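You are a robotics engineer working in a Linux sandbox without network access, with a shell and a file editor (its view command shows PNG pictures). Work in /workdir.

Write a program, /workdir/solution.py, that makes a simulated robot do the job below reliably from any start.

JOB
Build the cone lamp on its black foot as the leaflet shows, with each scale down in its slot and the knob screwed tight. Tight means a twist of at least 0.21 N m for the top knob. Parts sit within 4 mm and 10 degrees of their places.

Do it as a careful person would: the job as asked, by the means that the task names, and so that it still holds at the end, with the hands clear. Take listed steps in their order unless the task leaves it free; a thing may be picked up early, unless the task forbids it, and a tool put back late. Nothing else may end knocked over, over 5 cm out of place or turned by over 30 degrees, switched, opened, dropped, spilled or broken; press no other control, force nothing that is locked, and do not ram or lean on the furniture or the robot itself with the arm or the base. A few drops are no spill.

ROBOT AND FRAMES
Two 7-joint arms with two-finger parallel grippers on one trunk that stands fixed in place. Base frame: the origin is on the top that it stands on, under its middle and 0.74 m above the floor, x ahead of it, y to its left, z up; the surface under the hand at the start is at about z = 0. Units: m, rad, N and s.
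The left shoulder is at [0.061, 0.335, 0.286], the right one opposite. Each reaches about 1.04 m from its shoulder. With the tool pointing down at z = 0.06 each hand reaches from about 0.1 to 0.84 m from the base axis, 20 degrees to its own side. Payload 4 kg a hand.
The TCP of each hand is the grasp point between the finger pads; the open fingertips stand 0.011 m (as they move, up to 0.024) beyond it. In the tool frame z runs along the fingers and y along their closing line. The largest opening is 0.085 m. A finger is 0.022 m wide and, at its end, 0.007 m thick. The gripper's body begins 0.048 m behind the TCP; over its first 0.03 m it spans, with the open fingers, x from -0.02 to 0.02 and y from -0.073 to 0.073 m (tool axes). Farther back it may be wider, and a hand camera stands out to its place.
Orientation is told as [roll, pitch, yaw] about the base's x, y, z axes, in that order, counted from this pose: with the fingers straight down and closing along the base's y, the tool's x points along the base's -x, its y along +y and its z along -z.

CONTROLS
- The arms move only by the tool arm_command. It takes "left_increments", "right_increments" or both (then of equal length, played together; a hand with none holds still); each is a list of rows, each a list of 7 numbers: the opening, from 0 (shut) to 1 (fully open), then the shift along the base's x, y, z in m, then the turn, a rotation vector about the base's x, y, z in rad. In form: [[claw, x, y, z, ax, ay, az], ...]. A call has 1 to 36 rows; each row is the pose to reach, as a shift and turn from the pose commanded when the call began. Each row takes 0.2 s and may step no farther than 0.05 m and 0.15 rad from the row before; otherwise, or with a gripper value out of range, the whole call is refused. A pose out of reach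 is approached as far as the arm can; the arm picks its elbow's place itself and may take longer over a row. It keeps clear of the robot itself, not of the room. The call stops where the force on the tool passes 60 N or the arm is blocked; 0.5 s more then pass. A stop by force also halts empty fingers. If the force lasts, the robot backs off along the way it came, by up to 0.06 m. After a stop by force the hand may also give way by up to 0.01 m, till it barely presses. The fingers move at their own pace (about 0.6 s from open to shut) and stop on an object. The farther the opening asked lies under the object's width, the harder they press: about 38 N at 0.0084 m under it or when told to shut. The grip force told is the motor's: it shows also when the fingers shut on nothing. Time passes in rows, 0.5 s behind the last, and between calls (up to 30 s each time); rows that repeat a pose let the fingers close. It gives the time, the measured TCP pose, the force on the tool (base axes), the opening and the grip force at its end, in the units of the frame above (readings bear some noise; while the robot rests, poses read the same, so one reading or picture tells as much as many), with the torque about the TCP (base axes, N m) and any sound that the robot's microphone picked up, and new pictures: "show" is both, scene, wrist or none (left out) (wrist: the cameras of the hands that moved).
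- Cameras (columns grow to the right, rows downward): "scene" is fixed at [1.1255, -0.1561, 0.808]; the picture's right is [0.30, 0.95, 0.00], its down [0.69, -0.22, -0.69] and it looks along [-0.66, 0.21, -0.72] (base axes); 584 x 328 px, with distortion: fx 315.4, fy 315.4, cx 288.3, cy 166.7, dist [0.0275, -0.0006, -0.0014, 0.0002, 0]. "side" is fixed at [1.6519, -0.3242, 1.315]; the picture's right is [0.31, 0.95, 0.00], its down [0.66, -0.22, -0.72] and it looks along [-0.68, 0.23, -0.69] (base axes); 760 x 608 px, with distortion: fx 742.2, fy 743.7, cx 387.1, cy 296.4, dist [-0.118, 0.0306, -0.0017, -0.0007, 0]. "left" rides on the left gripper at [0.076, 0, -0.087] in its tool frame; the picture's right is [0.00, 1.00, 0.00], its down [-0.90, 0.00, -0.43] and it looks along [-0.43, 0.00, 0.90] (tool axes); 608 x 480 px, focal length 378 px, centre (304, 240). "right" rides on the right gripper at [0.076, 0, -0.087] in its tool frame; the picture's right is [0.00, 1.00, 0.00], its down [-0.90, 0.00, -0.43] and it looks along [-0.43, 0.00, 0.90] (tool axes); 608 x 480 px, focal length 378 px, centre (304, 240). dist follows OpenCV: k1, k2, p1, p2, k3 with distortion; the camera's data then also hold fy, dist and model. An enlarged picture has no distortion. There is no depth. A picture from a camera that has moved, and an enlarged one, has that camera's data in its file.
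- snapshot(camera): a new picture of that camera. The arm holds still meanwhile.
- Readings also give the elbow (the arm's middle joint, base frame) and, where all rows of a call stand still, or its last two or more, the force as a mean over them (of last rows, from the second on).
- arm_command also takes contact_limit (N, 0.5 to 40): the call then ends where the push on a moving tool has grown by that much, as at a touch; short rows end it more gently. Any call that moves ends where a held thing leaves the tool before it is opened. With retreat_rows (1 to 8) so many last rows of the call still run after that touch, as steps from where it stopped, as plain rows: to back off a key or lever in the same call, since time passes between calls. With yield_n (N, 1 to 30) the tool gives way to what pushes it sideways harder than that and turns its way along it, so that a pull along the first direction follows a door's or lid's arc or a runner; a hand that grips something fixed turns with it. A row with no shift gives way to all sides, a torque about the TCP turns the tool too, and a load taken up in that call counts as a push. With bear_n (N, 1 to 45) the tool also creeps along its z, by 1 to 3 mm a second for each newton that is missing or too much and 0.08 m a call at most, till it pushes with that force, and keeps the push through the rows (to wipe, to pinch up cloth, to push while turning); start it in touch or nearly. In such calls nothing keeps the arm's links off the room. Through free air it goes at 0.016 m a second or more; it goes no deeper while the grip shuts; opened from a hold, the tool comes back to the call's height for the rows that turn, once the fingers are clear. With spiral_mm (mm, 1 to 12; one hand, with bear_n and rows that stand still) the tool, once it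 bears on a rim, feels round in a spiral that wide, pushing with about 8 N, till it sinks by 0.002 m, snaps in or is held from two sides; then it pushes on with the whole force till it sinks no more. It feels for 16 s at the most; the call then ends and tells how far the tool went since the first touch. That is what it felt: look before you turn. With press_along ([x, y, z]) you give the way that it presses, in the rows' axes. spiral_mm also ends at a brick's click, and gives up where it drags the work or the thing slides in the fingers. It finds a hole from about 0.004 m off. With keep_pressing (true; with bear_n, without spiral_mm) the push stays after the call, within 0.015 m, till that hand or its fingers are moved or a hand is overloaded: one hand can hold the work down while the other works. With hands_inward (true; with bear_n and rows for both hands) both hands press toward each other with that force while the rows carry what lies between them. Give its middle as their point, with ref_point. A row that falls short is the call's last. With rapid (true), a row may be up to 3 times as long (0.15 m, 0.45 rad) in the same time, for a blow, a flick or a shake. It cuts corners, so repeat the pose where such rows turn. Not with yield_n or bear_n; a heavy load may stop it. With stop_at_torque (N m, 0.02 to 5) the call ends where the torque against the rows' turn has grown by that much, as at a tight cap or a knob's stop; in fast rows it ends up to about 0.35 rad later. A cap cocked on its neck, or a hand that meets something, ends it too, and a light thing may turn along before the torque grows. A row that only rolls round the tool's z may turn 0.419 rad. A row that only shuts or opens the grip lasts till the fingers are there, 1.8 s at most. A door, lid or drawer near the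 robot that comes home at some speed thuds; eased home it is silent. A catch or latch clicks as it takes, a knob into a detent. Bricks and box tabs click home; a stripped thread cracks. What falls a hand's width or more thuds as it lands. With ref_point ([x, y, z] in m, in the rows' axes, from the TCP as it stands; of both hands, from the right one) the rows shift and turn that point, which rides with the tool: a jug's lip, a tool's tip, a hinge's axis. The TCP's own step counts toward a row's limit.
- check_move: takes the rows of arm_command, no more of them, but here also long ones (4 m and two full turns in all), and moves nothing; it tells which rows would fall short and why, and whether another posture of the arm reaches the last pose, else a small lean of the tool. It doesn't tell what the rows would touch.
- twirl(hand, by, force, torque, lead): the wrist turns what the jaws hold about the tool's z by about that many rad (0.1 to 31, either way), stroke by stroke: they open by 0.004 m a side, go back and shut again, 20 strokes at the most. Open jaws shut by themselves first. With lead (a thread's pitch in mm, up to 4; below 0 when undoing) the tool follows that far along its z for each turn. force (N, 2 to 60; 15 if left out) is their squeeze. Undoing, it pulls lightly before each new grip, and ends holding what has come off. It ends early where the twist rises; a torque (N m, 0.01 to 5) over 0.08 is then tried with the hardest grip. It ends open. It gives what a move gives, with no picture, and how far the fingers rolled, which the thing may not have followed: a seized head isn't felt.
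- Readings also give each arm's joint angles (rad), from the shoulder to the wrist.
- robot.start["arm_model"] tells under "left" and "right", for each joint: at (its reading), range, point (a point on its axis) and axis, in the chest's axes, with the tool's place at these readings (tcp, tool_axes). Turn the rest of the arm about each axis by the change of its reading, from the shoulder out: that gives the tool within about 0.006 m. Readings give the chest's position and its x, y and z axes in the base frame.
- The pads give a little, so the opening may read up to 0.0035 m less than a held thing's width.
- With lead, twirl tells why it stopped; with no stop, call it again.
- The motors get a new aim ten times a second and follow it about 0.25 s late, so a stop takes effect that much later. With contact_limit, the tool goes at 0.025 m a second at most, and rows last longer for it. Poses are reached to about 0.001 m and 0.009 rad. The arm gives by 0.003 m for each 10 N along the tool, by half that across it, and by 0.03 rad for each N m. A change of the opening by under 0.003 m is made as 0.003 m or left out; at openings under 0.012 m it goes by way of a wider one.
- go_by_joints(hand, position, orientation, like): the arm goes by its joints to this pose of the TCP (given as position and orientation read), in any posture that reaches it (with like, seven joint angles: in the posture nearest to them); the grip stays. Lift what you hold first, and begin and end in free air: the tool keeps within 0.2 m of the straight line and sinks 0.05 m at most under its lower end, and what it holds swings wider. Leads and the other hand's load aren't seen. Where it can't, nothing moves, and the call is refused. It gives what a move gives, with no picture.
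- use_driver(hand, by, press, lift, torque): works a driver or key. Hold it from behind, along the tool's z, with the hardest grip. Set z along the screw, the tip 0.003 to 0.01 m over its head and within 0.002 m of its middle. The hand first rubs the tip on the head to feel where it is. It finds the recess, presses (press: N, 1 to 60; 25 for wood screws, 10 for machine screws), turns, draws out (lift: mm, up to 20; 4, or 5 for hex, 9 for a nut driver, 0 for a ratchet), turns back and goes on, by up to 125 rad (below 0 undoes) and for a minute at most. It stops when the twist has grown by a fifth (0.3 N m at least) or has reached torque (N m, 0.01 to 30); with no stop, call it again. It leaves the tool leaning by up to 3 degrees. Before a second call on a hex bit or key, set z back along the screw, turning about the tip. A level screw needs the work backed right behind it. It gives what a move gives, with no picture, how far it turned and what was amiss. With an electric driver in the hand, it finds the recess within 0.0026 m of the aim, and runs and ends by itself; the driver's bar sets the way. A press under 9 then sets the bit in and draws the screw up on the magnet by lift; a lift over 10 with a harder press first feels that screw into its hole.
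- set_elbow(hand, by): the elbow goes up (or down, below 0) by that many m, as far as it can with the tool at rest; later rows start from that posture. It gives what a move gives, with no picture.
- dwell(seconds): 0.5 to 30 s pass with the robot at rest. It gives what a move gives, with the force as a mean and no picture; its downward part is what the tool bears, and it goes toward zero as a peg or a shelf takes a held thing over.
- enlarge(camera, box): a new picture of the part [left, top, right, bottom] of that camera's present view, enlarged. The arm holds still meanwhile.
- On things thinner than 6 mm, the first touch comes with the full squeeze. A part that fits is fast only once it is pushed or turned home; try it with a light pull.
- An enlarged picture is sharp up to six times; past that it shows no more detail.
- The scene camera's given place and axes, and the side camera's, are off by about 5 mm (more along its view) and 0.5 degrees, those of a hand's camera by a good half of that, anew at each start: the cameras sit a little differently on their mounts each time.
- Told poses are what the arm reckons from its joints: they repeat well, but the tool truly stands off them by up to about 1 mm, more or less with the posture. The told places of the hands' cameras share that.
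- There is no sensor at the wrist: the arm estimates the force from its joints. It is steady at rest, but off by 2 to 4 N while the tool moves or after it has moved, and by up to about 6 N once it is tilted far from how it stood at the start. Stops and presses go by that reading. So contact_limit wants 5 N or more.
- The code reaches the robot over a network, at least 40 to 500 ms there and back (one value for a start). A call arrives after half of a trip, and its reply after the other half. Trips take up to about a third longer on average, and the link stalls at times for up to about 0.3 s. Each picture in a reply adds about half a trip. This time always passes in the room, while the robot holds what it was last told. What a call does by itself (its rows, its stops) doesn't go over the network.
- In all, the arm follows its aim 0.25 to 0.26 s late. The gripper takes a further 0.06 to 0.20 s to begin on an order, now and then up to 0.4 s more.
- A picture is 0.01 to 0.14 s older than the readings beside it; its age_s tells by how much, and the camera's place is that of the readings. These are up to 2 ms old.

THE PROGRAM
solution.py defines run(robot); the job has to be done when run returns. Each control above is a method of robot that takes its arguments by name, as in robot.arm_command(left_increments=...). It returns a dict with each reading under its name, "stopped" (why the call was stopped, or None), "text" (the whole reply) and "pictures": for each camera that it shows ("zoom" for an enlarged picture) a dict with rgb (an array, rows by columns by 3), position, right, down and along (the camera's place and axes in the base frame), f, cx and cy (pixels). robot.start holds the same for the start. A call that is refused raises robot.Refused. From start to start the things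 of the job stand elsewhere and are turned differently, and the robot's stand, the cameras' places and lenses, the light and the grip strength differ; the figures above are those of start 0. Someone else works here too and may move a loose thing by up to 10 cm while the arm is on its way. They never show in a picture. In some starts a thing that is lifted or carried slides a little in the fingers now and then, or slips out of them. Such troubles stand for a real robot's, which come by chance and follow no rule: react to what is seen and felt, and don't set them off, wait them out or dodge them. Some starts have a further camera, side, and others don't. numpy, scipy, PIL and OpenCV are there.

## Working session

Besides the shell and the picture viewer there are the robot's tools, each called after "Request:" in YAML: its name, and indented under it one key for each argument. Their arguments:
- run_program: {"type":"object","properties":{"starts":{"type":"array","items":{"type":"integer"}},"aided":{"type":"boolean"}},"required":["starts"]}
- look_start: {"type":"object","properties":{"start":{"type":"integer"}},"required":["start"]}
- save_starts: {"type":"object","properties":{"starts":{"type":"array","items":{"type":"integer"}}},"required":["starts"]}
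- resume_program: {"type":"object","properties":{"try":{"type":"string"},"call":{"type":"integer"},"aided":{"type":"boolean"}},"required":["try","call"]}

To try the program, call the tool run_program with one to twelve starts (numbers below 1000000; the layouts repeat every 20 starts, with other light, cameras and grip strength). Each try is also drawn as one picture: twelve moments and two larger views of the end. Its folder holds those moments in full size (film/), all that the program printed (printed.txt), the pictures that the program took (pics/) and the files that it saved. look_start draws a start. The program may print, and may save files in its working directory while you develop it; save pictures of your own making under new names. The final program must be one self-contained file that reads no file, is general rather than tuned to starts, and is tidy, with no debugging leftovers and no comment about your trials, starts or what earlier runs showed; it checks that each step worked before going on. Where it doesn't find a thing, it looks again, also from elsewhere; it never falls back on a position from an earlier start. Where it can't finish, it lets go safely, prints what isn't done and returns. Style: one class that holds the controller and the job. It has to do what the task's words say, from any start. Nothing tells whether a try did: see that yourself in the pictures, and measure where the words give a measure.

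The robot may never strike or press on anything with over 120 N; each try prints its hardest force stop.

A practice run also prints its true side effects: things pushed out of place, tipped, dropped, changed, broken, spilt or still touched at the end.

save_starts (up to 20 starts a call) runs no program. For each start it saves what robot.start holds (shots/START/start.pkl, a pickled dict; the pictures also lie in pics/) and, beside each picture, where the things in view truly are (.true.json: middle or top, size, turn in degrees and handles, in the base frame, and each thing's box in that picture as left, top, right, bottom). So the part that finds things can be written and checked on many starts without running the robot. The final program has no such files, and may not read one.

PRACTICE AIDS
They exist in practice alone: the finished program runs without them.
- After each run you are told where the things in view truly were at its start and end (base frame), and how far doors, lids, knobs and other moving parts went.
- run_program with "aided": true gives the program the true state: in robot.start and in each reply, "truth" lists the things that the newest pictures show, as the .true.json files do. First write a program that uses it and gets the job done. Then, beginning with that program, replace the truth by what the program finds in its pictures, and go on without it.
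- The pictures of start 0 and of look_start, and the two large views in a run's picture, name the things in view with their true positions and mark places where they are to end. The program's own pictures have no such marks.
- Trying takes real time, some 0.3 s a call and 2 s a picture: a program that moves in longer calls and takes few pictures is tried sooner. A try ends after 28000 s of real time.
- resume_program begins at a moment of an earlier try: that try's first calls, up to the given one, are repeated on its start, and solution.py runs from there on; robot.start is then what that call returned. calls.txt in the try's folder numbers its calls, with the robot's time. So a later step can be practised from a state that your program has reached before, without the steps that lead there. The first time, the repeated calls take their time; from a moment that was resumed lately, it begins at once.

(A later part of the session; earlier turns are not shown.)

```bash
cd /workdir && wc -l src/*.py dev.py && ls runs | tail -5 && grep -n twirl runs/019*/log.txt | cut -c1-900
```

```text
  166 src/a_geom.py
  130 src/b_models.py
  208 src/c_vision.py
   63 src/d_arm.py
  623 src/e_job.py
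    5 src/z_run.py
   89 dev.py
 1284 total
015_start0
016_start0
017_start0
018_start0
019_start0
359:      #570 twirl the grip shut on nothing ['heard: thud', 'fingers rolled: 3.665', 'strokes: 2', 'stopped: the grip shut on nothing']
360:      #572 twirl the jaws are shut, and hold nothing ['fingers rolled: 0.0', 'strokes: 0', 'stopped: the jaws are shut, and hold nothing']
361:      #574 twirl the jaws are shut, and hold nothing ['fingers rolled: 0.0', 'strokes: 0', 'stopped: the jaws are shut, and hold nothing']
362:      #576 twirl the jaws are shut, and hold nothing ['fingers rolled: 0.0', 'strokes: 0', 'stopped: the jaws are shut, and hold nothing']
363:      #578 twirl the jaws are shut, and hold nothing ['fingers rolled: 0.0', 'strokes: 0', 'stopped: the jaws are shut, and hold nothing']
364:      #580 twirl the jaws are shut, and hold nothing ['fingers rolled: 0.0', 'strokes: 0', 'stopped: the jaws are shut, and hold nothing']
```

```bash
cd /workdir && cat src/e_job.py
```

```text
# ---------------------------------------------------------------- the controller and the job

WIDEST, PLAY, SAFE_HEIGHT = 85 * MM, 11 * MM, 0.25
OVERVIEWS = [(0, 0.33, 0.22, 170), (0, 0.56, 0.05, 140), (1, 0.66, -0.16, -170)]
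SECOND_VIEWS = [(1, 0.47, -0.15, -135), (0, 0.42, 0.12, 135), (0, 0.62, 0.2, 180), (1, 0.68, 0.0, -150)]
POST_VIEWS = [(135, -25, 0.52), (50, -25, 0.42), (135, -30, 0.39), (215, -30, 0.39), (270, -15, 0.39)]
MISSES = [(0, 0), (0, 0), (1.3, 0), (-1.3, 0), (0, 1.3), (0, -1.3)]
TOO_COSTLY = 40
RESTING = (0.01, 0.01, 0.005, 0.07, 0.07, 0.2)


class Lamp:
    """The controller and the job. A step that fails raises RuntimeError."""

    def __init__(self, robot):
        self.robot, self.readings = robot, dict(robot.start)
        self.hands = [Record(name=name, side=side, shoulder=np.array([0.0605, side * 0.3354, 0.2857]),
                             mount=pose(), opening=WIDEST, load=None, hold=None, grips=None)
                      for name, side in zip(HANDS, (1, -1))]
        for hand in self.hands:
            hand.aim, hand.trust = self.tcp(hand), 1
        self.things, self.kit = [], pose()

    # ------------------------------------------------------------ moving

    def call(self, control, **arguments):
        reply = getattr(self.robot, control)(**arguments)
        self.readings.update(reply)
        for hand in self.hands:
            if hand.load:
                hand.load.T = self.tcp(hand) @ hand.hold
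        return reply

    def tcp(self, hand):
        T = pose(*self.readings[f"{hand.name}_position"])
        T[:3, :3] = Rotation.from_euler("xyz", self.readings[f"{hand.name}_orientation"]).as_matrix()
        return T @ tool()

    def width(self, hand):
        return self.readings[f"{hand.name}_opening"]

    def move(self, hand, poses, **options):
        """Plays poses and tells whether they ran to their end.

        Rows count from the commanded pose, which no reading tells: it is tracked here, and drawn
        toward the readings after moves through free air.
        """
        for chunk in np.array_split(poses, len(poses) // (37 if options else 17) + 1):
            turns = Rotation.from_matrix(chunk[:, :3, :3] @ hand.aim[:3, :3].T).as_rotvec()
            rows = np.c_[np.full(len(chunk), hand.opening / WIDEST), chunk[:, :3, 3] - hand.aim[:3, 3], turns]
            reply = self.call("arm_command", **{f"{hand.name}_increments": rows.tolist()}, **options)
            miss = twist(inv(chunk[-1]) @ self.tcp(hand))
            if reply["stopped"] or "bear_n" in options or norm(miss[:3]) > 8 * MM:
                hand.aim, hand.trust = self.tcp(hand), 1
                return False
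            hand.trust = min(hand.trust + (not options), 8)
            hand.aim = chunk[-1] @ pose(*(miss * (not options) / hand.trust))
        return True

    def feel(self, hand, goal, limit=8, step=4 * MM):
        """Goes straight to a pose unless something is touched on the way."""
        start, trust, way = hand.aim, hand.trust, goal[:3, 3] - hand.aim[:3, 3]
        arrived = self.move(hand, line(start, goal, step, 0.03), contact_limit=limit)
        if not arrived and "row's line" in (self.readings["stopped"] or ""):
            part = (hand.aim[:3, 3] - start[:3, 3]) @ way / max(way @ way, 1e-9)
            hand.aim, hand.trust = between(start, goal, part), trust
        return arrived

    def glide(self, hand, goal):
        """Goes slowly and straight to a pose nearby."""
        if not self.move(hand, line(hand.aim, goal, 0.012, 0.05)):
            raise RuntimeError(f"the {hand.name} hand was stopped on its way")

    def set_fingers(self, hand, opening):
        hand.opening, aim, trust = float(np.clip(opening, 0, WIDEST)), hand.aim, hand.trust
        if self.move(hand, np.array([aim, aim])):
            hand.aim, hand.trust = aim, trust

    def travel(self, hand, goal, opening=None):
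        """Goes to a pose through free air: straight if it is near, else over everything."""
        for other in self.hands:
            if other is not hand:
                self.park(other)
        self.go(hand, goal, opening)

    def park(self, hand):
        home = pose(0.42, hand.side * 0.42, 0.4) @ tool(hand.side * 170 * DEG)
        if norm(home[:3, 3] - hand.aim[:3, 3]) > 0.03:
            self.go(hand, home)

    def go(self, hand, goal, opening=None):
        start, tree = hand.aim, self.obstacles(hand.load)
        opening = hand.opening if opening is None else opening
        balls = [self.balls(hand, width) for width in (hand.opening, opening)]
        direct = np.concatenate([[start], line(start, goal, 0.015, 0.06)])
        efforts = self.effort(hand, direct, np.vstack(balls), tree)
        if len(direct) < 9 and efforts.max() <= min(efforts[[0, -1]].max(), 4) + 0.5:
            legs = [(direct[1:], opening)]
        else:
            first, last = (self.risen(hand, T, b, tree) for T, b in zip((start, goal), balls))
            legs = [(line(start, first, 0.03), hand.opening),
                    (np.concatenate([sweep(hand.shoulder, first, last), line(last, goal, 0.025)]), opening)]
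        for poses, hand.opening in legs:
            if not self.move(hand, poses):
                raise RuntimeError(f"the {hand.name} hand was stopped on its way")

    def risen(self, hand, T, balls, tree):
        """The pose over T in which the hand and its load pass over everything."""
        outward = unit(np.r_[T[:2, 3] - hand.shoulder[:2], 0])
        choices = []
        for angle, shift in itertools.product((0, 10, -10, 20, 30, 40), (0, -0.05, 0.05)):
            top = pose(*(T[:3, 3] + shift * outward), *(np.cross(outward, (0, 0, 1)) * angle * DEG))
            top[:3, :3] = top[:3, :3] @ T[:3, :3]
            top[2, 3] += max(SAFE_HEIGHT - (carry(top, balls[:, :3])[:, 2] - balls[:, 3]).min(), 0)
            efforts = self.effort(hand, line(T, top, 0.015, 0.06), balls, tree)
            choices.append((np.minimum(efforts, 100).sum() / 3 + abs(angle) / 20 + abs(shift) * 10, top))
        return min(choices, key=lambda choice: choice[0])[1]

    # ------------------------------------------------------------ room

    def floor(self, points):
        on_mat = (np.abs(carry(inv(self.kit), points)[..., :2]) < (0.42, 0.172)).all(-1)
        return MAT_TOP * on_mat

    def obstacles(self, without=None, extra=()):
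        clouds = [carry(thing.T, thing.shape.cloud) for thing in (*self.things, *extra) if thing is not without]
        return cKDTree(np.concatenate([np.zeros((1, 3)), *clouds]), balanced_tree=False, compact_nodes=False)

    @staticmethod
    def balls(hand, opening):
        if not hand.load:
            return hand_balls(opening)
        points = carry(hand.hold, thinned(hand.load.shape.cloud, 8 * MM))
        return np.vstack([hand_balls(hand.grips.width), np.c_[points, np.tile([0, 6 * MM], (len(points), 1))]])

    def effort(self, hand, tools, balls, tree):
        """For each tool pose, a cost for straining the arm and for coming close to things."""
        cost = strain(hand.shoulder, tools)
        centres = carry(tools[np.isfinite(cost)], balls[:, :3])
        gaps = centres[..., 2] - self.floor(centres)
        for size in np.unique(balls[:, 3] + balls[:, 4]):
            alike = balls[:, 3] + balls[:, 4] == size
            gaps[:, alike] = np.minimum(gaps[:, alike], tree.query(centres[:, alike], distance_upper_bound=size)[0])
        crowding = np.maximum(1 - (gaps - balls[:, 3]) / balls[:, 4], 0).max(-1, initial=0)
        cost[np.isfinite(cost)] += 5 * crowding ** 2 + 50 * (crowding > 1)
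        return cost

    def plans(self, part, goals, rise, grips=None, extra=(), hands=None):
        """For each goal, the cheapest way to take a part and bring it down there from rise above."""
        grips = grips or part.shape.grips
        grasps, balls = part.T @ grips.tools, hand_balls(grips.width + PLAY)
        everything, others, there = self.obstacles(None, extra), self.obstacles(part, extra), self.obstacles(part)
        lifts = [np.tile([0, 0, 0.045], (len(grasps), 1))]
        if not part.seat:
            lifts.append(-0.075 * unit(grasps[:, :3, 2] * (1, 1, 0)) + (0, 0, 0.012))
        ways = np.array([[k * lift + (0, 0, up) for k, up in ((0, 0), (0.3, 0), (0.6, 0), (1, 0), (1, 0.03), (1, 0.06))]
                         for lift in lifts])
        load = carry(part.T, thinned(part.shape.cloud, 8 * MM))
        gaps = others.query(load + ways[:, 1:, :, None], distance_upper_bound=5 * MM)[0].min((1, 3))
        scraping = np.where(gaps < 2 * MM, 20, gaps < 5 * MM) * (not part.seat) + np.arange(len(lifts))[:, None]
        best = [Record(cost=np.inf) for _ in goals]
        for hand in hands or self.hands:
            taking = self.effort(hand, pose(*np.moveaxis(ways[:, :4], -1, 0)) @ grasps, balls, everything).max(1)
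            taking += scraping + grips.costs + 0.1 * np.abs(posture(hand.shoulder, grasps)[:, 0])
            fit = np.argsort(taking.min(0))[:50]
            tools = pose(z=np.array([0, 0.5, 1]) * rise)[:, None, None] @ goals[:, None] @ grips.tools[fit]
            totals = self.effort(hand, tools, balls, there).max(0) + taking.min(0)[fit]
            totals += 0.1 * np.abs(posture(hand.shoulder, tools[0])[..., 3:] - (0, 1.2, 0)).sum(-1)
            for k, row in enumerate(totals):
                grip = fit[row.argmin()]
                if row.min() < best[k].cost:
                    best[k] = Record(cost=row.min(), hand=hand, grips=grips, grip=grips.tools[grip], index=k,
                                     lift=lifts[taking[:, grip].argmin()][grip])
        return best

    def plan(self, *arguments, **options):
        return min(self.plans(*arguments, **options), key=lambda plan: plan.cost)

    def free_places(self, part):
        """Upright poses on the mat, well away from everything and from the shade to come."""
        spots = self.kit @ spread(x=(0.22, 0.02), y=(0.12, 0.02))
        crowd = cKDTree(self.obstacles(part, [Record(shape=SHADE, T=self.foot.T)]).data[::3, :2])
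        far = np.min([length(spots[:, :2, 3] - hand.shoulder[:2]) for hand in self.hands], 0)
        worth = np.minimum(crowd.query(spots[:, :2, 3])[0], 0.12) - 0.5 * np.maximum(far - 0.58, 0)
        best = spots[np.argsort(-worth)[:3], None] @ pose(z=MAT_TOP, rz=np.arange(12) * 30 * DEG)
        return best.reshape(-1, 4, 4)

    # ------------------------------------------------------------ looking

    def look(self, hand, *things, margin=12 * MM):
        """A picture from a hand's camera: all of it, or enlarged round some things."""
        if things:
            eye = Record(T=self.tcp(hand) @ CAMERA @ hand.mount, f=378.0, centre=np.array([304, 240]))
            pixels = project(eye, np.concatenate([carry(thing.T, thing.shape.cloud) for thing in things]))
            border = margin * resolution(eye, things[0].T)
            low = np.clip(pixels.min(0) - border, 0, (508, 400))
            high = np.clip(pixels.max(0) + border, low + (100, 80), (608, 480))
            picture = self.call("enlarge", camera=hand.name, box=[int(v) for v in (*low, *high)])["pictures"]["zoom"]
        else:
            picture = self.call("snapshot", camera=hand.name)["pictures"][hand.name]
        told = pose(*picture["position"])
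        told[:3, :3] = Rotation.from_matrix(np.c_[picture["right"], picture["down"], picture["along"]]).as_matrix()
        return Record(rgb=picture["rgb"], hand=hand, told=told, T=told @ hand.mount, f=picture["f"], slopes={},
                      centre=np.array([picture["cx"], picture["cy"]]) - 0.5,
                      root=cv2.GaussianBlur(np.sqrt(picture["rgb"].astype(np.float32) + 8), (0, 0), 0.8),
                      fingers=carry(self.tcp(hand), finger_faces(self.width(hand))))

    def station(self, hand, x, y, z, yaw, tilt=-25):
        """Puts a hand's camera at a place; with this tilt it looks straight down."""
        T = tool(yaw * DEG, tilt * DEG)
        self.travel(hand, pose(*((x, y, z) - (T @ CAMERA)[:3, 3])) @ T, WIDEST)

    def overviews(self, stations):
        views = []
        for index, x, y, yaw in stations:
            self.station(self.hands[index], x, y, 0.52, yaw)
            views.append(self.look(self.hands[index]))
        return views

    def screens(self, *without):
        return [carry(thing.T, thing.shape.faces) for thing in self.things if not any(thing is w for w in without)]

    def add(self, shape, T, seat=None):
        self.things.append(Record(shape=shape, T=T, seat=seat, origin=None))
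        return self.things[-1]

    def seated_on(self, base):
        return [thing for thing in self.things if thing.seat is base]

    def shift(self, base, change):
        """Notes that a thing has moved, and all that sits on it."""
        base.T = change @ base.T
        for thing in self.seated_on(base):
            self.shift(thing, change)

    def calibrate(self, hand):
        """Looks down the post from several sides, to find it and how the camera sits on the hand."""
        views = []
        for yaw, tilt, height in POST_VIEWS:
            self.station(hand, *self.foot.T[:2, 3], height, hand.side * yaw, tilt)
            views.append(self.look(hand, self.foot))
        post, unknowns = self.foot.T, np.zeros(10)
        for reach, turn in ((0.012, 30 * DEG), (0.002, 0)):
            sightings = []
            for view, (shape, height, step) in itertools.product(views, ((FOOT_RIM, 0.0245, 1.5 * MM),
                                                                         (POST_TIP, HEX_TOP, 0.4 * MM))):
                view.T, tip = view.told @ hand.mount, shape is POST_TIP
                guesses = post @ spread(x=(reach, step), y=(reach, step), rz=(turn * tip, 10 * DEG))
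                fit = locate(shape, post, [view], guesses, (0.01, 0.01, 0.01, 1e-4, 1e-4, 0.1 if tip else 1e-4), step)
                if fit.share > 0.4:
                    sightings.append(Record(seen=inv(view.T) @ fit.T @ pose(z=height), told=view.told, height=height,
                                            tip=tip, yaw=heading(inv(self.foot.T) @ fit.T)))
            if min(sum(s.tip == tip for s in sightings) for tip in (True, False)) < 3:
                raise RuntimeError("the post doesn't show clearly")
            unknowns[9] = np.angle(sum(np.exp(6j * s.yaw) for s in sightings if s.tip)) / 6
            unknowns = least_squares(self.post_errors, unknowns, x_scale=1e-3, loss="soft_l1", args=(sightings,)).x
            hand.mount, post = pose(*unknowns[:6]), self.foot.T @ pose(*unknowns[6:9], rz=unknowns[9])
        self.foot.T = pose(*post[:2, 3], rz=heading(post))

    def post_errors(self, unknowns, sightings):
        mount, post = pose(*unknowns[:6]), self.foot.T @ pose(*unknowns[6:9], rz=unknowns[9])
        errors = [*(unknowns[:3] / (4 * MM)), *(unknowns[3:6] / 0.007), unknowns[8] / (0.3 * MM)]
        for s in sightings:
            due = inv(s.told @ mount) @ post @ pose(z=s.height)
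            a, b = due[:3, 3], s.seen[:3, 3]
< truncated lines 268-347 >
...cale in scales]
            shape = join(top.shape, *(moved(slot, HEAD) for slot in slots), name=top.shape.name)
        else:
            tip = moved(inv(top.T) @ self.foot.T, POST_TIP)
            shape = join(FOOT_RIM if top is self.foot else top.shape, tip, name=top.shape.name)
        guesses = top.T @ spread(x=(3 * MM, MM), y=(3 * MM, MM), rz=(turn, 0.02))
        fit = locate(shape, top.T, [view], guesses, (0.002, 0.002, 0.0004, 0.002, 0.002, turn / 2 + 0.004), MM,
                     self.screens(top))
        if merit(fit) < 0.25:
            return None
        self.shift(self.foot, pose(*(fit.T - top.T)[:2, 3]))
        self.shift(top, pose(*fit.T[:3, 3], rz=heading(fit.T)) @ inv(top.T) if top.seat else pose())
        return view

    def measure_hold(self, hand, view):
        """Finds how the load sits in the fingers now."""
        part, tcp = hand.load, self.tcp(hand)
        pads = pose(z=fingertip(hand.grips.width) - 6 * MM)
        shape, T, screens = moved(inv(pads) @ hand.hold, part.shape), tcp @ pads, self.screens(part)
        kept = refine(shape, T, [view], (0.0005, 0.0007, 0.0005, 0.01, 0.02, 0.01), 1.5 * MM, screens)
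        guesses = T @ spread(x=(8 * MM, MM), z=(8 * MM, 2 * MM), ry=(0.3, 0.03))
        slid = locate(shape, T, [view], guesses, (0.003, 0.001, 0.003, 0.02, 0.1, 0.02), MM, screens)
        fit = slid if slid.share > kept.share + 0.12 else kept
        if merit(fit) < 0.3:
            raise RuntimeError(f"the {part.shape.name} doesn't show in the fingers")
        hand.hold = inv(tcp) @ fit.T @ inv(pads) @ hand.hold
        part.T = tcp @ hand.hold

    # ------------------------------------------------------------ handling

    def take(self, part, goals, rise, grips=None):
        """Picks a part up in a way that suits one of the goals, and gives that plan."""
        for _ in range(6):
            plan = self.plan(part, goals, rise, grips)
            if plan.cost > TOO_COSTLY:
                raise RuntimeError(f"there is no way to bring the {part.shape.name} to its place")
            hand, lift, expected = plan.hand, pose(*plan.lift), part.T
            self.travel(hand, lift @ part.T @ plan.grip, plan.grips.width + PLAY)
            if not self.inspect(hand, part):
                self.search(part)
            elif norm(part.T[:3, 3] - expected[:3, 3]) < 8 * MM and lean(inv(expected) @ part.T) < 0.1:
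                if self.grasp(hand, part, plan.grips, plan.grip, lift):
                    self.feel(hand, pose(z=12 * MM) @ hand.aim, 30)
                    self.glide(hand, lift @ part.origin.T @ plan.grip)
                    return plan
        raise RuntimeError(f"the {part.shape.name} could not be taken")

    def grasp(self, hand, part, grips, grip, lift):
        """Goes in and shuts the fingers; draws back if the part is not between them."""
        goal = part.T @ grip
        self.glide(hand, lift @ goal)
        self.feel(hand, goal)
        if norm(self.tcp(hand)[:3, 3] - goal[:3, 3]) < 4 * MM:
            self.set_fingers(hand, grips.width - 10 * MM)
            if -4.5 * MM < self.width(hand) - grips.width < 2 * MM:
                hand.load, hand.hold, hand.grips = part, inv(self.tcp(hand)) @ part.T, grips
                part.origin, part.seat = Record(T=part.T, seat=part.seat), None
                return True
        self.set_fingers(hand, grips.width + PLAY)
        self.glide(hand, lift @ goal)
        return False

    def release(self, hand, seat):
        """Eases off, lets go and draws back."""
        self.feel(hand, pose(z=self.tcp(hand)[2, 3] - hand.aim[2, 3]) @ hand.aim, 30)
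        hand.load.seat, hand.load = seat, None
        self.set_fingers(hand, hand.grips.width + PLAY)
        self.feel(hand, pose(z=15 * MM) @ hand.aim, 15)
        self.glide(hand, pose(z=0.035) @ hand.aim)

    def lower(self, hand, goal, entry):
        """Brings the load down through a mouth that it meets at entry above its goal.

        Where it binds, the hand follows the way it is pushed aside. Tells whether it is home.
        """
        final, height = goal @ inv(hand.hold), entry
        self.glide(hand, pose(z=entry + 3 * MM) @ final)
        for depth, step in ((entry - 7 * MM, 1.5 * MM), (3 * MM, 4 * MM), (-2.5 * MM, 1.5 * MM)):
            stalls = 0
            while height > depth + 1.5 * MM:
                self.feel(hand, pose(z=depth) @ final, 9, step)
                before, height = height, hand.load.T[2, 3] - goal[2, 3]
                if height < max(depth, 0.5 * MM) + 1.8 * MM:
                    break
                stalls += height > before - 0.5 * MM
                if stalls > 2 or height > entry - 0.5 * MM:
                    return False
                final = pose(*(self.tcp(hand) - hand.aim)[:2, 3]) @ final
        return True

    def hover(self, hand, base, place, rise):
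        """Holds the load over its place, with both freshly measured, and gives that place's pose."""
        for _ in range(3):
            over = pose(z=rise) @ base.T @ place @ inv(hand.hold)
            if base is self.foot:
                back, side = -unit(over[:3, 0] * (1, 1, 0)), over[:3, 1]
                over = min((pose(*(0.08 * (back + k * side))) @ over for k in (1, -1)),
                           key=lambda T: strain(hand.shoulder, T))
            self.travel(hand, over)
            if base.seat or base is self.foot:
                view = self.check_lamp(hand, hand.load)
            else:
                view = self.look(hand, hand.load)
            if view:
                self.measure_hold(hand, self.look(hand, hand.load) if base is self.foot else view)
                tools = pose(z=np.array([0, rise])) @ base.T @ place @ inv(hand.hold)
                if self.effort(hand, tools, hand_balls(hand.grips.width), self.obstacles(hand.load)).max() > TOO_COSTLY:
                    raise RuntimeError(f"the {hand.load.shape.name} has slid too far in the fingers")
                self.glide(hand, tools[1])
                return base.T @ place
            self.search(base)
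        raise RuntimeError("the lamp doesn't show clearly")

    def put(self, hand, base, place, entry, rise):
        """Fits the load to a place on a thing and lets go; after a miss it looks again and aims aside."""
        part = hand.load
        for aside in MISSES:
            goal = self.hover(hand, base, place, rise)
            if self.lower(hand, pose(*(goal[:3, :2] @ aside * MM)) @ goal, entry):
                self.release(hand, base)
                part.T = pose(z=part.T[2, 3] - goal[2, 3]) @ goal
                return
            self.feel(hand, pose(z=goal[2, 3] + rise - part.T[2, 3]) @ hand.aim, 30)
        raise RuntimeError(f"the {part.shape.name} doesn't go in")

    def set_down(self, hand, goal):
        """Stands the load on the table."""
        self.travel(hand, pose(z=0.03) @ goal @ inv(hand.hold))
        self.measure_hold(hand, self.look(hand, hand.load))
        self.glide(hand, pose(z=0.012) @ goal @ inv(hand.hold))
        self.feel(hand, pose(z=-3 * MM) @ goal @ inv(hand.hold), 7, 1.5 * MM)
        self.release(hand, None)

    def set_aside(self, part):
        """Stands a part upright on a free piece of the mat; one that is upside down changes hands."""
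        places = self.free_places(part)
        if self.plan(part, places, 0.03).cost < TOO_COSTLY or not hasattr(part.shape, "grips_from_below"):
            hand = self.take(part, places, 0.03).hand
        else:
            hand = self.hand_over(part)
        costs = self.effort(hand, places @ inv(hand.hold), hand_balls(hand.grips.width + PLAY), self.obstacles(part))
        self.set_down(hand, places[costs.argmin()])

    def hand_over(self, part):
        """Takes a part from below and passes it to the other hand, which it gives."""
        poses = np.concatenate([pose(0.42, 0, 0.4, rx=side * np.pi / 2) @ pose(rz=np.arange(12) * 30 * DEG)
                                for side in (1, -1)])
        plan = self.take(part, poses, 0, part.shape.grips_from_below)
        giver, taker = sorted(self.hands, key=lambda hand: hand is not plan.hand)
        self.travel(giver, poses[plan.index] @ inv(giver.hold))
        self.measure_hold(giver, self.look(giver, part))
        grips = part.shape.turning_grips
        grasps = part.T @ grips.tools
        grip = grips.tools[np.argmin(strain(taker.shoulder, grasps) + np.abs(grasps[:, :3, 1] @ giver.aim[:3, 1]))]
        lift = pose(*(-0.05 * (part.T @ grip)[:3, 2]))
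        self.go(taker, lift @ part.T @ grip, grips.width + PLAY)
        origin = part.origin
        if not (self.inspect(taker, part) and self.grasp(taker, part, grips, grip, lift)):
            raise RuntimeError(f"the {part.shape.name} could not be handed over")
        giver.load, part.origin = None, origin
        self.set_fingers(giver, giver.grips.width + PLAY)
        self.glide(giver, giver.aim @ pose(z=-0.08))
        return taker

    def recover(self):
        """Empties the hands: what they still hold goes back to where it was taken from."""
        for hand in self.hands:
            if hand.load and self.width(hand) < hand.grips.width - 5 * MM:
                hand.load.T, hand.load = pose(z=MAT_TOP - hand.load.T[2, 3]) @ hand.load.T, None
            if hand.load and hand.load.origin.seat:
                origin = hand.load.origin
                self.put(hand, origin.seat, inv(origin.seat.T) @ origin.T, TAB, 0.02)
            elif hand.load:
                self.set_down(hand, hand.load.origin.T)

    def attempt(self, step, *arguments):
        """Runs a step, and begins it anew where it went wrong."""
        for tries_left in (3, 2, 1, 0):
            try:
                return step(*arguments)
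            except RuntimeError as trouble:
                if not tries_left:
                    raise
                print(f"Trying again: {trouble}.")
                self.recover()

    # ------------------------------------------------------------ the steps of the leaflet

    def make_reachable(self, part, goals, rise, grips=None):
        if self.plan(part, goals, rise, grips).cost > TOO_COSTLY:
            self.set_aside(part)

    def thread(self, part, height):
        """Puts the sleeve or a ring on the post, down to a height."""
        places = pose(z=height, rz=np.arange(30, 390, 60 if part.shape.fold else 15) * DEG)
        if part.shape is SLEEVE:
            places = np.concatenate([places, places @ pose(z=SLEEVE.height, rx=np.pi)])
        rise = POST_TOP + 0.014 - height
        self.make_reachable(part, self.foot.T @ places, rise)
        plan = self.take(part, self.foot.T @ places, rise)
        self.put(plan.hand, self.foot, places[plan.index], HEX_TOP - height, rise)
        part.T = self.foot.T @ pose(z=height, rz=heading(places[plan.index]))
        self.things.sort(key=lambda thing: thing is part)
        self.set_fingers(plan.hand, WIDEST)
        if not self.check_lamp(plan.hand, turn=0.1 * bool(part.shape.fold)):
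            part.seat = None
            raise RuntimeError(f"the {part.shape.name} doesn't show on the post")

    def clear_round_foot(self, part):
        """Moves a loose part if the scales would bar the way to it."""
        goals = self.foot.T @ pose(z=POST_TOP, rz=np.arange(12) * 30 * DEG)
        grips = getattr(part.shape, "turning_grips", None)
        if self.plan(part, goals, 0.01, grips, [Record(shape=SHADE, T=self.foot.T)]).cost > 5:
            self.set_aside(part)

    def insert_scale(self, ring, scales):
        """Brings the next scale to a slot of its ring; one that can't go there moves up in its rack first."""
        waiting = [scale for scale in scales if scale.seat is not ring]
        slots = self.vacant(ring)
        costs = np.minimum([[plan.cost for plan in self.plans(scale, ring.T @ slots, 0.02)] for scale in waiting], 100)
        k, slot = min(zip(*linear_sum_assignment(costs)), key=lambda pair: costs[pair])
        scale = waiting[k]
        if costs[k, slot] > TOO_COSTLY:
            return self.move_up(scale, next(r for r in self.racks if r.shape.kind is scale.shape), ring.T @ slots[slot])
        hand = self.take(scale, ring.T @ slots[[slot]], 0.02).hand
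        self.put(hand, ring, slots[slot], TAB, 0.02)
        self.set_fingers(hand, WIDEST)
        view = self.check_lamp(hand, scale, turn=0.08) or self.look(hand, scale)
        fit = refine(scale.shape, ring.T @ slots[slot], [view], (0.001, 0.001, 0.003, 0.03, 0.05, 0.03), 2 * MM,
                     self.screens(scale))
        error = inv(ring.T @ slots[slot]) @ fit.T
        if merit(fit) < 0.3 or norm(error[:3, 3]) > 3 * MM or lean(error) > 6 * DEG:
            raise RuntimeError(f"a {scale.shape.name} doesn't sit in its slot")
        scale.T = fit.T

    def vacant(self, base):
        taken = np.array([scale.T[:3, 3] for scale in self.seated_on(base)]).reshape(-1, 3)
        return np.array([slot for slot in base.shape.slots if (length(taken - (base.T @ slot)[:3, 3]) > 0.01).all()])

    def move_up(self, scale, rack, goal):
        """Puts a scale into a slot of its rack from which it can be brought to its goal."""
        slots = self.vacant(rack)
        onward = [self.plan(Record(shape=scale.shape, T=T, seat=rack), goal[None], 0.02).cost for T in rack.T @ slots]
        slot = slots[np.argmin(np.add(onward, [plan.cost for plan in self.plans(scale, rack.T @ slots, 0.02)]))]
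        self.put(self.take(scale, (rack.T @ slot)[None], 0.02).hand, rack, slot, TAB, 0.02)

    def screw_knob(self):
        places, rise = pose(z=POST_TOP, rz=np.arange(24) * 15 * DEG), 0.014
        self.make_reachable(self.knob, self.foot.T @ places, rise, KNOB.turning_grips)
        plan = self.take(self.knob, self.foot.T @ places, rise, KNOB.turning_grips)
        hand = plan.hand
        goal = self.hover(hand, self.foot, places[plan.index], rise)
        self.glide(hand, pose(z=3 * MM) @ goal @ inv(hand.hold))
        self.feel(hand, pose(z=-6 * MM) @ goal @ inv(hand.hold), 6, MM)
        hand.load = None
        for _ in range(6):
            self.call("twirl", hand=hand.name, by=31, torque=0.3, lead=1)
            self.look(hand, self.knob)
        hand.aim, hand.trust, hand.opening = self.tcp(hand), 1, 0.042
        self.glide(hand, pose(z=0.05) @ hand.aim)

    def build(self):
        self.survey()
        self.attempt(self.thread, self.sleeve, FOOT_TOP)
        height = FOOT_TOP + SLEEVE.height
        for ring, scales in zip(self.rings, self.scales):
            self.attempt(self.thread, ring, height)
            height += ring.shape.height
            if ring is self.rings[0]:
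                for part in (*self.rings[1:], self.knob):
                    self.attempt(self.clear_round_foot, part)
            for _ in range(2 * len(scales)):
                if len(self.vacant(ring)):
                    self.attempt(self.insert_scale, ring, scales)
        self.attempt(self.screw_knob)
        for hand in self.hands:
            self.park(hand)
```

```bash
cd /workdir && sed -n 264,350p src/e_job.py; cat src/z_run.py; cat dev.py
```

```text
        errors = [*(unknowns[:3] / (4 * MM)), *(unknowns[3:6] / 0.007), unknowns[8] / (0.3 * MM)]
        for s in sightings:
            due = inv(s.told @ mount) @ post @ pose(z=s.height)
            a, b = due[:3, 3], s.seen[:3, 3]
            errors += [*((unit(a) - unit(b)) * norm(a) / (0.2 * MM)),
                       wrap(6 * heading(inv(s.seen) @ due)) / 0.024 if s.tip else (norm(a) - norm(b)) / (0.5 * MM)]
        return errors

    def find(self, shape, views, level, give, without=None):
        """Searches the views for a shape, and new ones from elsewhere if they don't show it."""
        for stations in ([], SECOND_VIEWS[:2], SECOND_VIEWS[2:]):
            views += self.overviews(stations)
            fit = detect(shape, views, level, give, self.screens(without))
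            if merit(fit) > 0.4:
                return fit.T
        raise RuntimeError(f"the {shape.name} was not found")

    def survey(self):
        """Finds the foot, the racks with their scales, and the loose parts."""
        views = self.overviews(OVERVIEWS)
        rim = self.find(FOOT_RIM, views, MAT_TOP, (0.01, 0.01, 1e-3, 1e-4, 1e-4, 1e-4))
        self.foot = self.add(FOOT, pose(*rim[:2, 3]))
        for hand in self.hands[::-1]:
            self.calibrate(hand)
            self.station(hand, *self.foot.T[:2, 3], 0.52, hand.side * 135)
            views.append(self.look(hand))
        for view in views:
            view.T = view.told @ view.hand.mount
        self.racks, self.scales, give = [], [], (0.01, 0.01, 1e-3, 0.003, 0.003, 0.1)
        for shape, kind in zip(RACKS, SCALES):
            T = self.find(shape, views, RACK_TOP, give)
            T = max((refine(shape, T @ pose(y=y), views, give, 4 * MM, self.screens()) for y in (0, -0.1, 0.1)),
                    key=merit).T
            self.racks.append(self.add(shape.board, pose(*T[:2, 3], RACK_TOP, rz=heading(T))))
            self.scales.append([self.add(kind, self.racks[-1].T @ slot, self.racks[-1]) for slot in shape.slots])
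        along = unit(self.racks[0].T[:3, 3] - self.racks[1].T[:3, 3])
        self.kit = pose(*(self.racks[0].T[:2, 3] + self.racks[1].T[:2, 3]) / 2, rz=np.arctan2(along[1], along[0]))
        self.add(LEAFLET, self.kit)
        *self.rings, self.sleeve, self.knob = (self.add(shape, self.find(shape, views, MAT_TOP / 2, RESTING))
                                               for shape in (*RINGS, SLEEVE, KNOB))

    def inspect(self, hand, part):
        """Looks closely at a part, and tells whether it is about where it should be."""
        views, screens = [self.look(hand, part)], self.screens(part)
        if part.seat:
            fit = locate(part.shape, part.T, views, part.T @ spread(x=(4 * MM, MM), y=(4 * MM, MM)),
                         (0.003, 0.003, 0.0007, 0.02, 0.04, 0.03), MM, screens)
        else:
            guesses = spread(x=(6 * MM, 1.5 * MM), y=(6 * MM, 1.5 * MM), z=(6 * MM, 3 * MM)) @ part.T
            fit = locate(part.shape, part.T, views, guesses, RESTING, 1.5 * MM, screens)
        if merit(fit) > 0.35:
            part.T = fit.T
        return merit(fit) > 0.35

    def look_down(self, thing, height):
        """A whole picture from over a thing, taken with a free hand."""
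        hand = min(self.hands, key=lambda hand: bool(hand.load) + norm(thing.T[:2, 3] - hand.shoulder[:2]))
        x, y = thing.T[:2, 3] - hand.shoulder[:2]
        spot = hand.shoulder[:2] + unit(np.array([x, y])) * np.clip(np.hypot(x, y), 0.33, 0.65)
        self.station(hand, *spot, height, np.arctan2(-y, -x) / DEG)
        return self.look(hand)

    def search(self, thing):
        """Finds a thing that is not where it was; what sits on another is found with that one."""
        while thing.seat:
            thing = thing.seat
        if hasattr(thing.shape, "rests"):
            thing.T = self.find(thing.shape, [self.look_down(thing, 0.42)], MAT_TOP / 2, RESTING, thing)
            return
        members = [thing, *self.seated_on(thing)]
        whole = join(*(moved(inv(thing.T) @ member.T, member.shape) for member in members), name=thing.shape.name)
        guesses = thing.T @ spread(x=(0.11, 5 * MM), y=(0.11, 5 * MM), rz=(0.5, 0.05))
        fit = locate(whole, thing.T, [self.look_down(thing, 0.52)], guesses, (0.01, 0.01, 1e-4, 1e-4, 1e-4, 0.05),
                     4 * MM, self.screens(*members))
        if merit(fit) < 0.35:
            raise RuntimeError(f"the {thing.shape.name} was not found")
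        self.shift(thing, fit.T @ inv(thing.T))

    def check_lamp(self, hand, *things, turn=0.0):
        """Finds the lamp's axis by its topmost part, and that part's yaw if it may have turned."""
        top = [self.foot, *self.seated_on(self.foot)][-1]
        view, scales = self.look(hand, top, *things, margin=8 * MM), self.seated_on(top)
        if hasattr(top.shape, "slots"):
            slots = [min(top.shape.slots, key=lambda slot: norm((top.T @ slot - scale.T)[:3, 3])) for scale in scales]
            shape = join(top.shape, *(moved(slot, HEAD) for slot in slots), name=top.shape.name)
        else:
            tip = moved(inv(top.T) @ self.foot.T, POST_TIP)


def run(robot):
    cv2.setNumThreads(1)
    Lamp(robot).build()


# ======== DEV
import sys, time, traceback, pickle, os
from PIL import Image
np.set_printoptions(precision=1, suppress=True, linewidth=200)
LOG = None
def log(*a):
    print(*a, file=LOG, flush=True)
def six(T): return np.r_[twist(T)[:3] * 1000, twist(T)[3:] / DEG]
def where(T): return f"{(T[:3,3]*1000).round(1)} yaw {heading(T)/DEG:.1f} lean {lean(T)/DEG:.1f}"
def draw(v, shape, T, im, others=()):
    E = visible(v, shape, T, others)
    if len(E) < 1: return
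    f = probe(v, E, T, 2); e = misfit(v, E, T, f); ok = (np.abs(e) < 1.2) & (f[2] > .3)
    for u, o in zip(project(v, carry(T, E[:, :3])), ok): cv2.circle(im, (int(u[0]*16), int(u[1]*16)), 14, (0,255,0) if o else (255,0,255), -1, cv2.LINE_AA, 4)
_refine, _locate, _detect = refine, locate, detect
DEPTH = [0]
def _wrap(f, tag):
    def g(shape, *a, **k):
        DEPTH[0] += 1
        try: r = f(shape, *a, **k)
        finally: DEPTH[0] -= 1
        if DEPTH[0] == 0 and LOG and shape is not POST_TIP and not (shape is FOOT_RIM and tag != 'detect'):
            views = a[0] if tag == 'detect' else a[1]
            d = where(r.T) if tag == 'detect' else six(inv(a[0]) @ r.T)
            log(f"    {tag} {getattr(shape,'name','held')} v{views[-1].n} {d} share {r.share:.2f} n {r.count}")
            others = a[-1] if isinstance(a[-1], list) else ()
            for v in views:
                if not hasattr(v, 'im'): v.im = (255*(v.rgb/255.)**(1/1.4)).astype(np.uint8)
                if tag != 'locate' or hasattr(shape, 'name'):
                    draw(v, shape, r.T, v.im, others)
                Image.fromarray(v.im).save(f'v{v.n}.jpg', quality=88)
        return r
    return g
refine, locate, detect = _wrap(_refine, 'refine'), _wrap(_locate, 'locate'), _wrap(_detect, 'detect')
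ALL = [FOOT, SLEEVE, KNOB, LEAFLET, *RINGS, *SCALES, *(r.board for r in RACKS)]
class Dev(Lamp):
    calls = 0; nv = 0
    def call(self, control, **k):
        r = Lamp.call(self, control, **k); self.calls += 1
        extra = [l for l in r['text'].split('\n') if l.strip() and not l.startswith(('left_', 'right_', 'chest', 't:', 'left joints', 'right joints', 'stopped in row'))]
        if control not in ('snapshot', 'enlarge') and (r.get('stopped') or extra): log(f"      #{self.calls} {control} {(r.get('stopped') or '').replace('the force on the tool changed by as much as was asked; the commanded pose now lies on the row'+chr(39)+'s line, as far along as the tool got','touch')} {extra}")
        return r
    def save(self):
        class P(pickle.Pickler):
            def persistent_id(s, o): return next((i for i, x in enumerate(ALL) if o is x), None)
        with open(f'state{self.calls}.pkl', 'wb') as f: P(f).dump({k: v for k, v in self.__dict__.items() if k not in ('robot', 'readings', 'cpu')})
    def restore(self, path):
        class U(pickle.Unpickler):
            def persistent_load(s, i): return ALL[i]
        self.__dict__.update(U(open(path, 'rb')).load())
    def look(self, hand, *things, **k):
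        v = Lamp.look(self, hand, *things, **k); self.nv += 1; v.n = self.nv
        pickle.dump(dict(rgb=v.rgb, T=v.T, told=v.told, f=v.f, centre=v.centre, fingers=v.fingers, tcp=self.tcp(hand), hand=hand.name, hold=hand.hold if hand.load else None,
                         things=[(t.shape.name, t.T) for t in self.things]), open(f'v{v.n}.pkl', 'wb'))
        return v
    def feel(self, hand, goal, *a, **k):
        r = Lamp.feel(self, hand, goal, *a, **k); T = self.tcp(hand)
        log(f"    feel #{self.calls} {r} off {(T[:3,3]-goal[:3,3])*1000} F {np.array(self.readings[hand.name+'_force'])} M {np.array(self.readings[hand.name+'_wrist_torque'])*10}")
        return r
    def recover(self):
        log('  RECOVER', traceback.format_exc().strip().split('\n')[-1]); Lamp.recover(self)
    def grasp(self, hand, *a):
        r = Lamp.grasp(self, hand, *a)
        log(f"    grip {r} w {self.width(hand)*1000:.1f} f {self.readings[hand.name+'_finger_force']} F {np.array(self.readings[hand.name+'_force'])}")
        return r
    def plan(self, part, *a, **k):
        p = Lamp.plan(self, part, *a, **k)
        if sys._getframe(1).f_code.co_name not in ('take', 'clear_round_foot', 'set_aside'): pass
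        elif p.cost < np.inf: log(f"   plan {part.shape.name} at {where(part.T)}: {p.hand.name} cost {p.cost:.1f} tool lean {180-lean(part.T@p.grip)/DEG:.0f} lift {p.lift*1000} posture {posture(p.hand.shoulder, part.T@p.grip)[3:]}")
        else: log(f"   plan {part.shape.name} at {where(part.T)}: none")
        return p
    def calibrate(self, hand):
        Lamp.calibrate(self, hand); log(f"  cal {hand.name} mount {twist(hand.mount)*1000} post {where(self.foot.T)}")
def _step(name):
    def g(self, *a, **k):
        log(f"{name} {a[0].shape.name if a and hasattr(a[0],'shape') and hasattr(a[0].shape,'name') else ''} #{self.calls} t={self.readings['t']:.0f} cpu={time.process_time()-self.cpu:.0f}")
        if name in ('thread', 'insert_scale', 'screw_knob', 'review', 'clear_round_foot'): self.save()
        return getattr(Lamp, name)(self, *a, **k)
    setattr(Dev, name, g)
for _n in STEPS: _step(_n)
def run(robot):
    global LOG
    cv2.setNumThreads(1); LOG = open('log.txt', 'w')
    d = Dev(robot); d.cpu = time.process_time()
    try: MAIN(d)
    except Exception: log(traceback.format_exc()); print('EXC', traceback.format_exc().strip().split('\n')[-1])
    log(f"end #{d.calls} t={d.readings['t']:.0f} cpu={time.process_time()-d.cpu:.0f}")
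```

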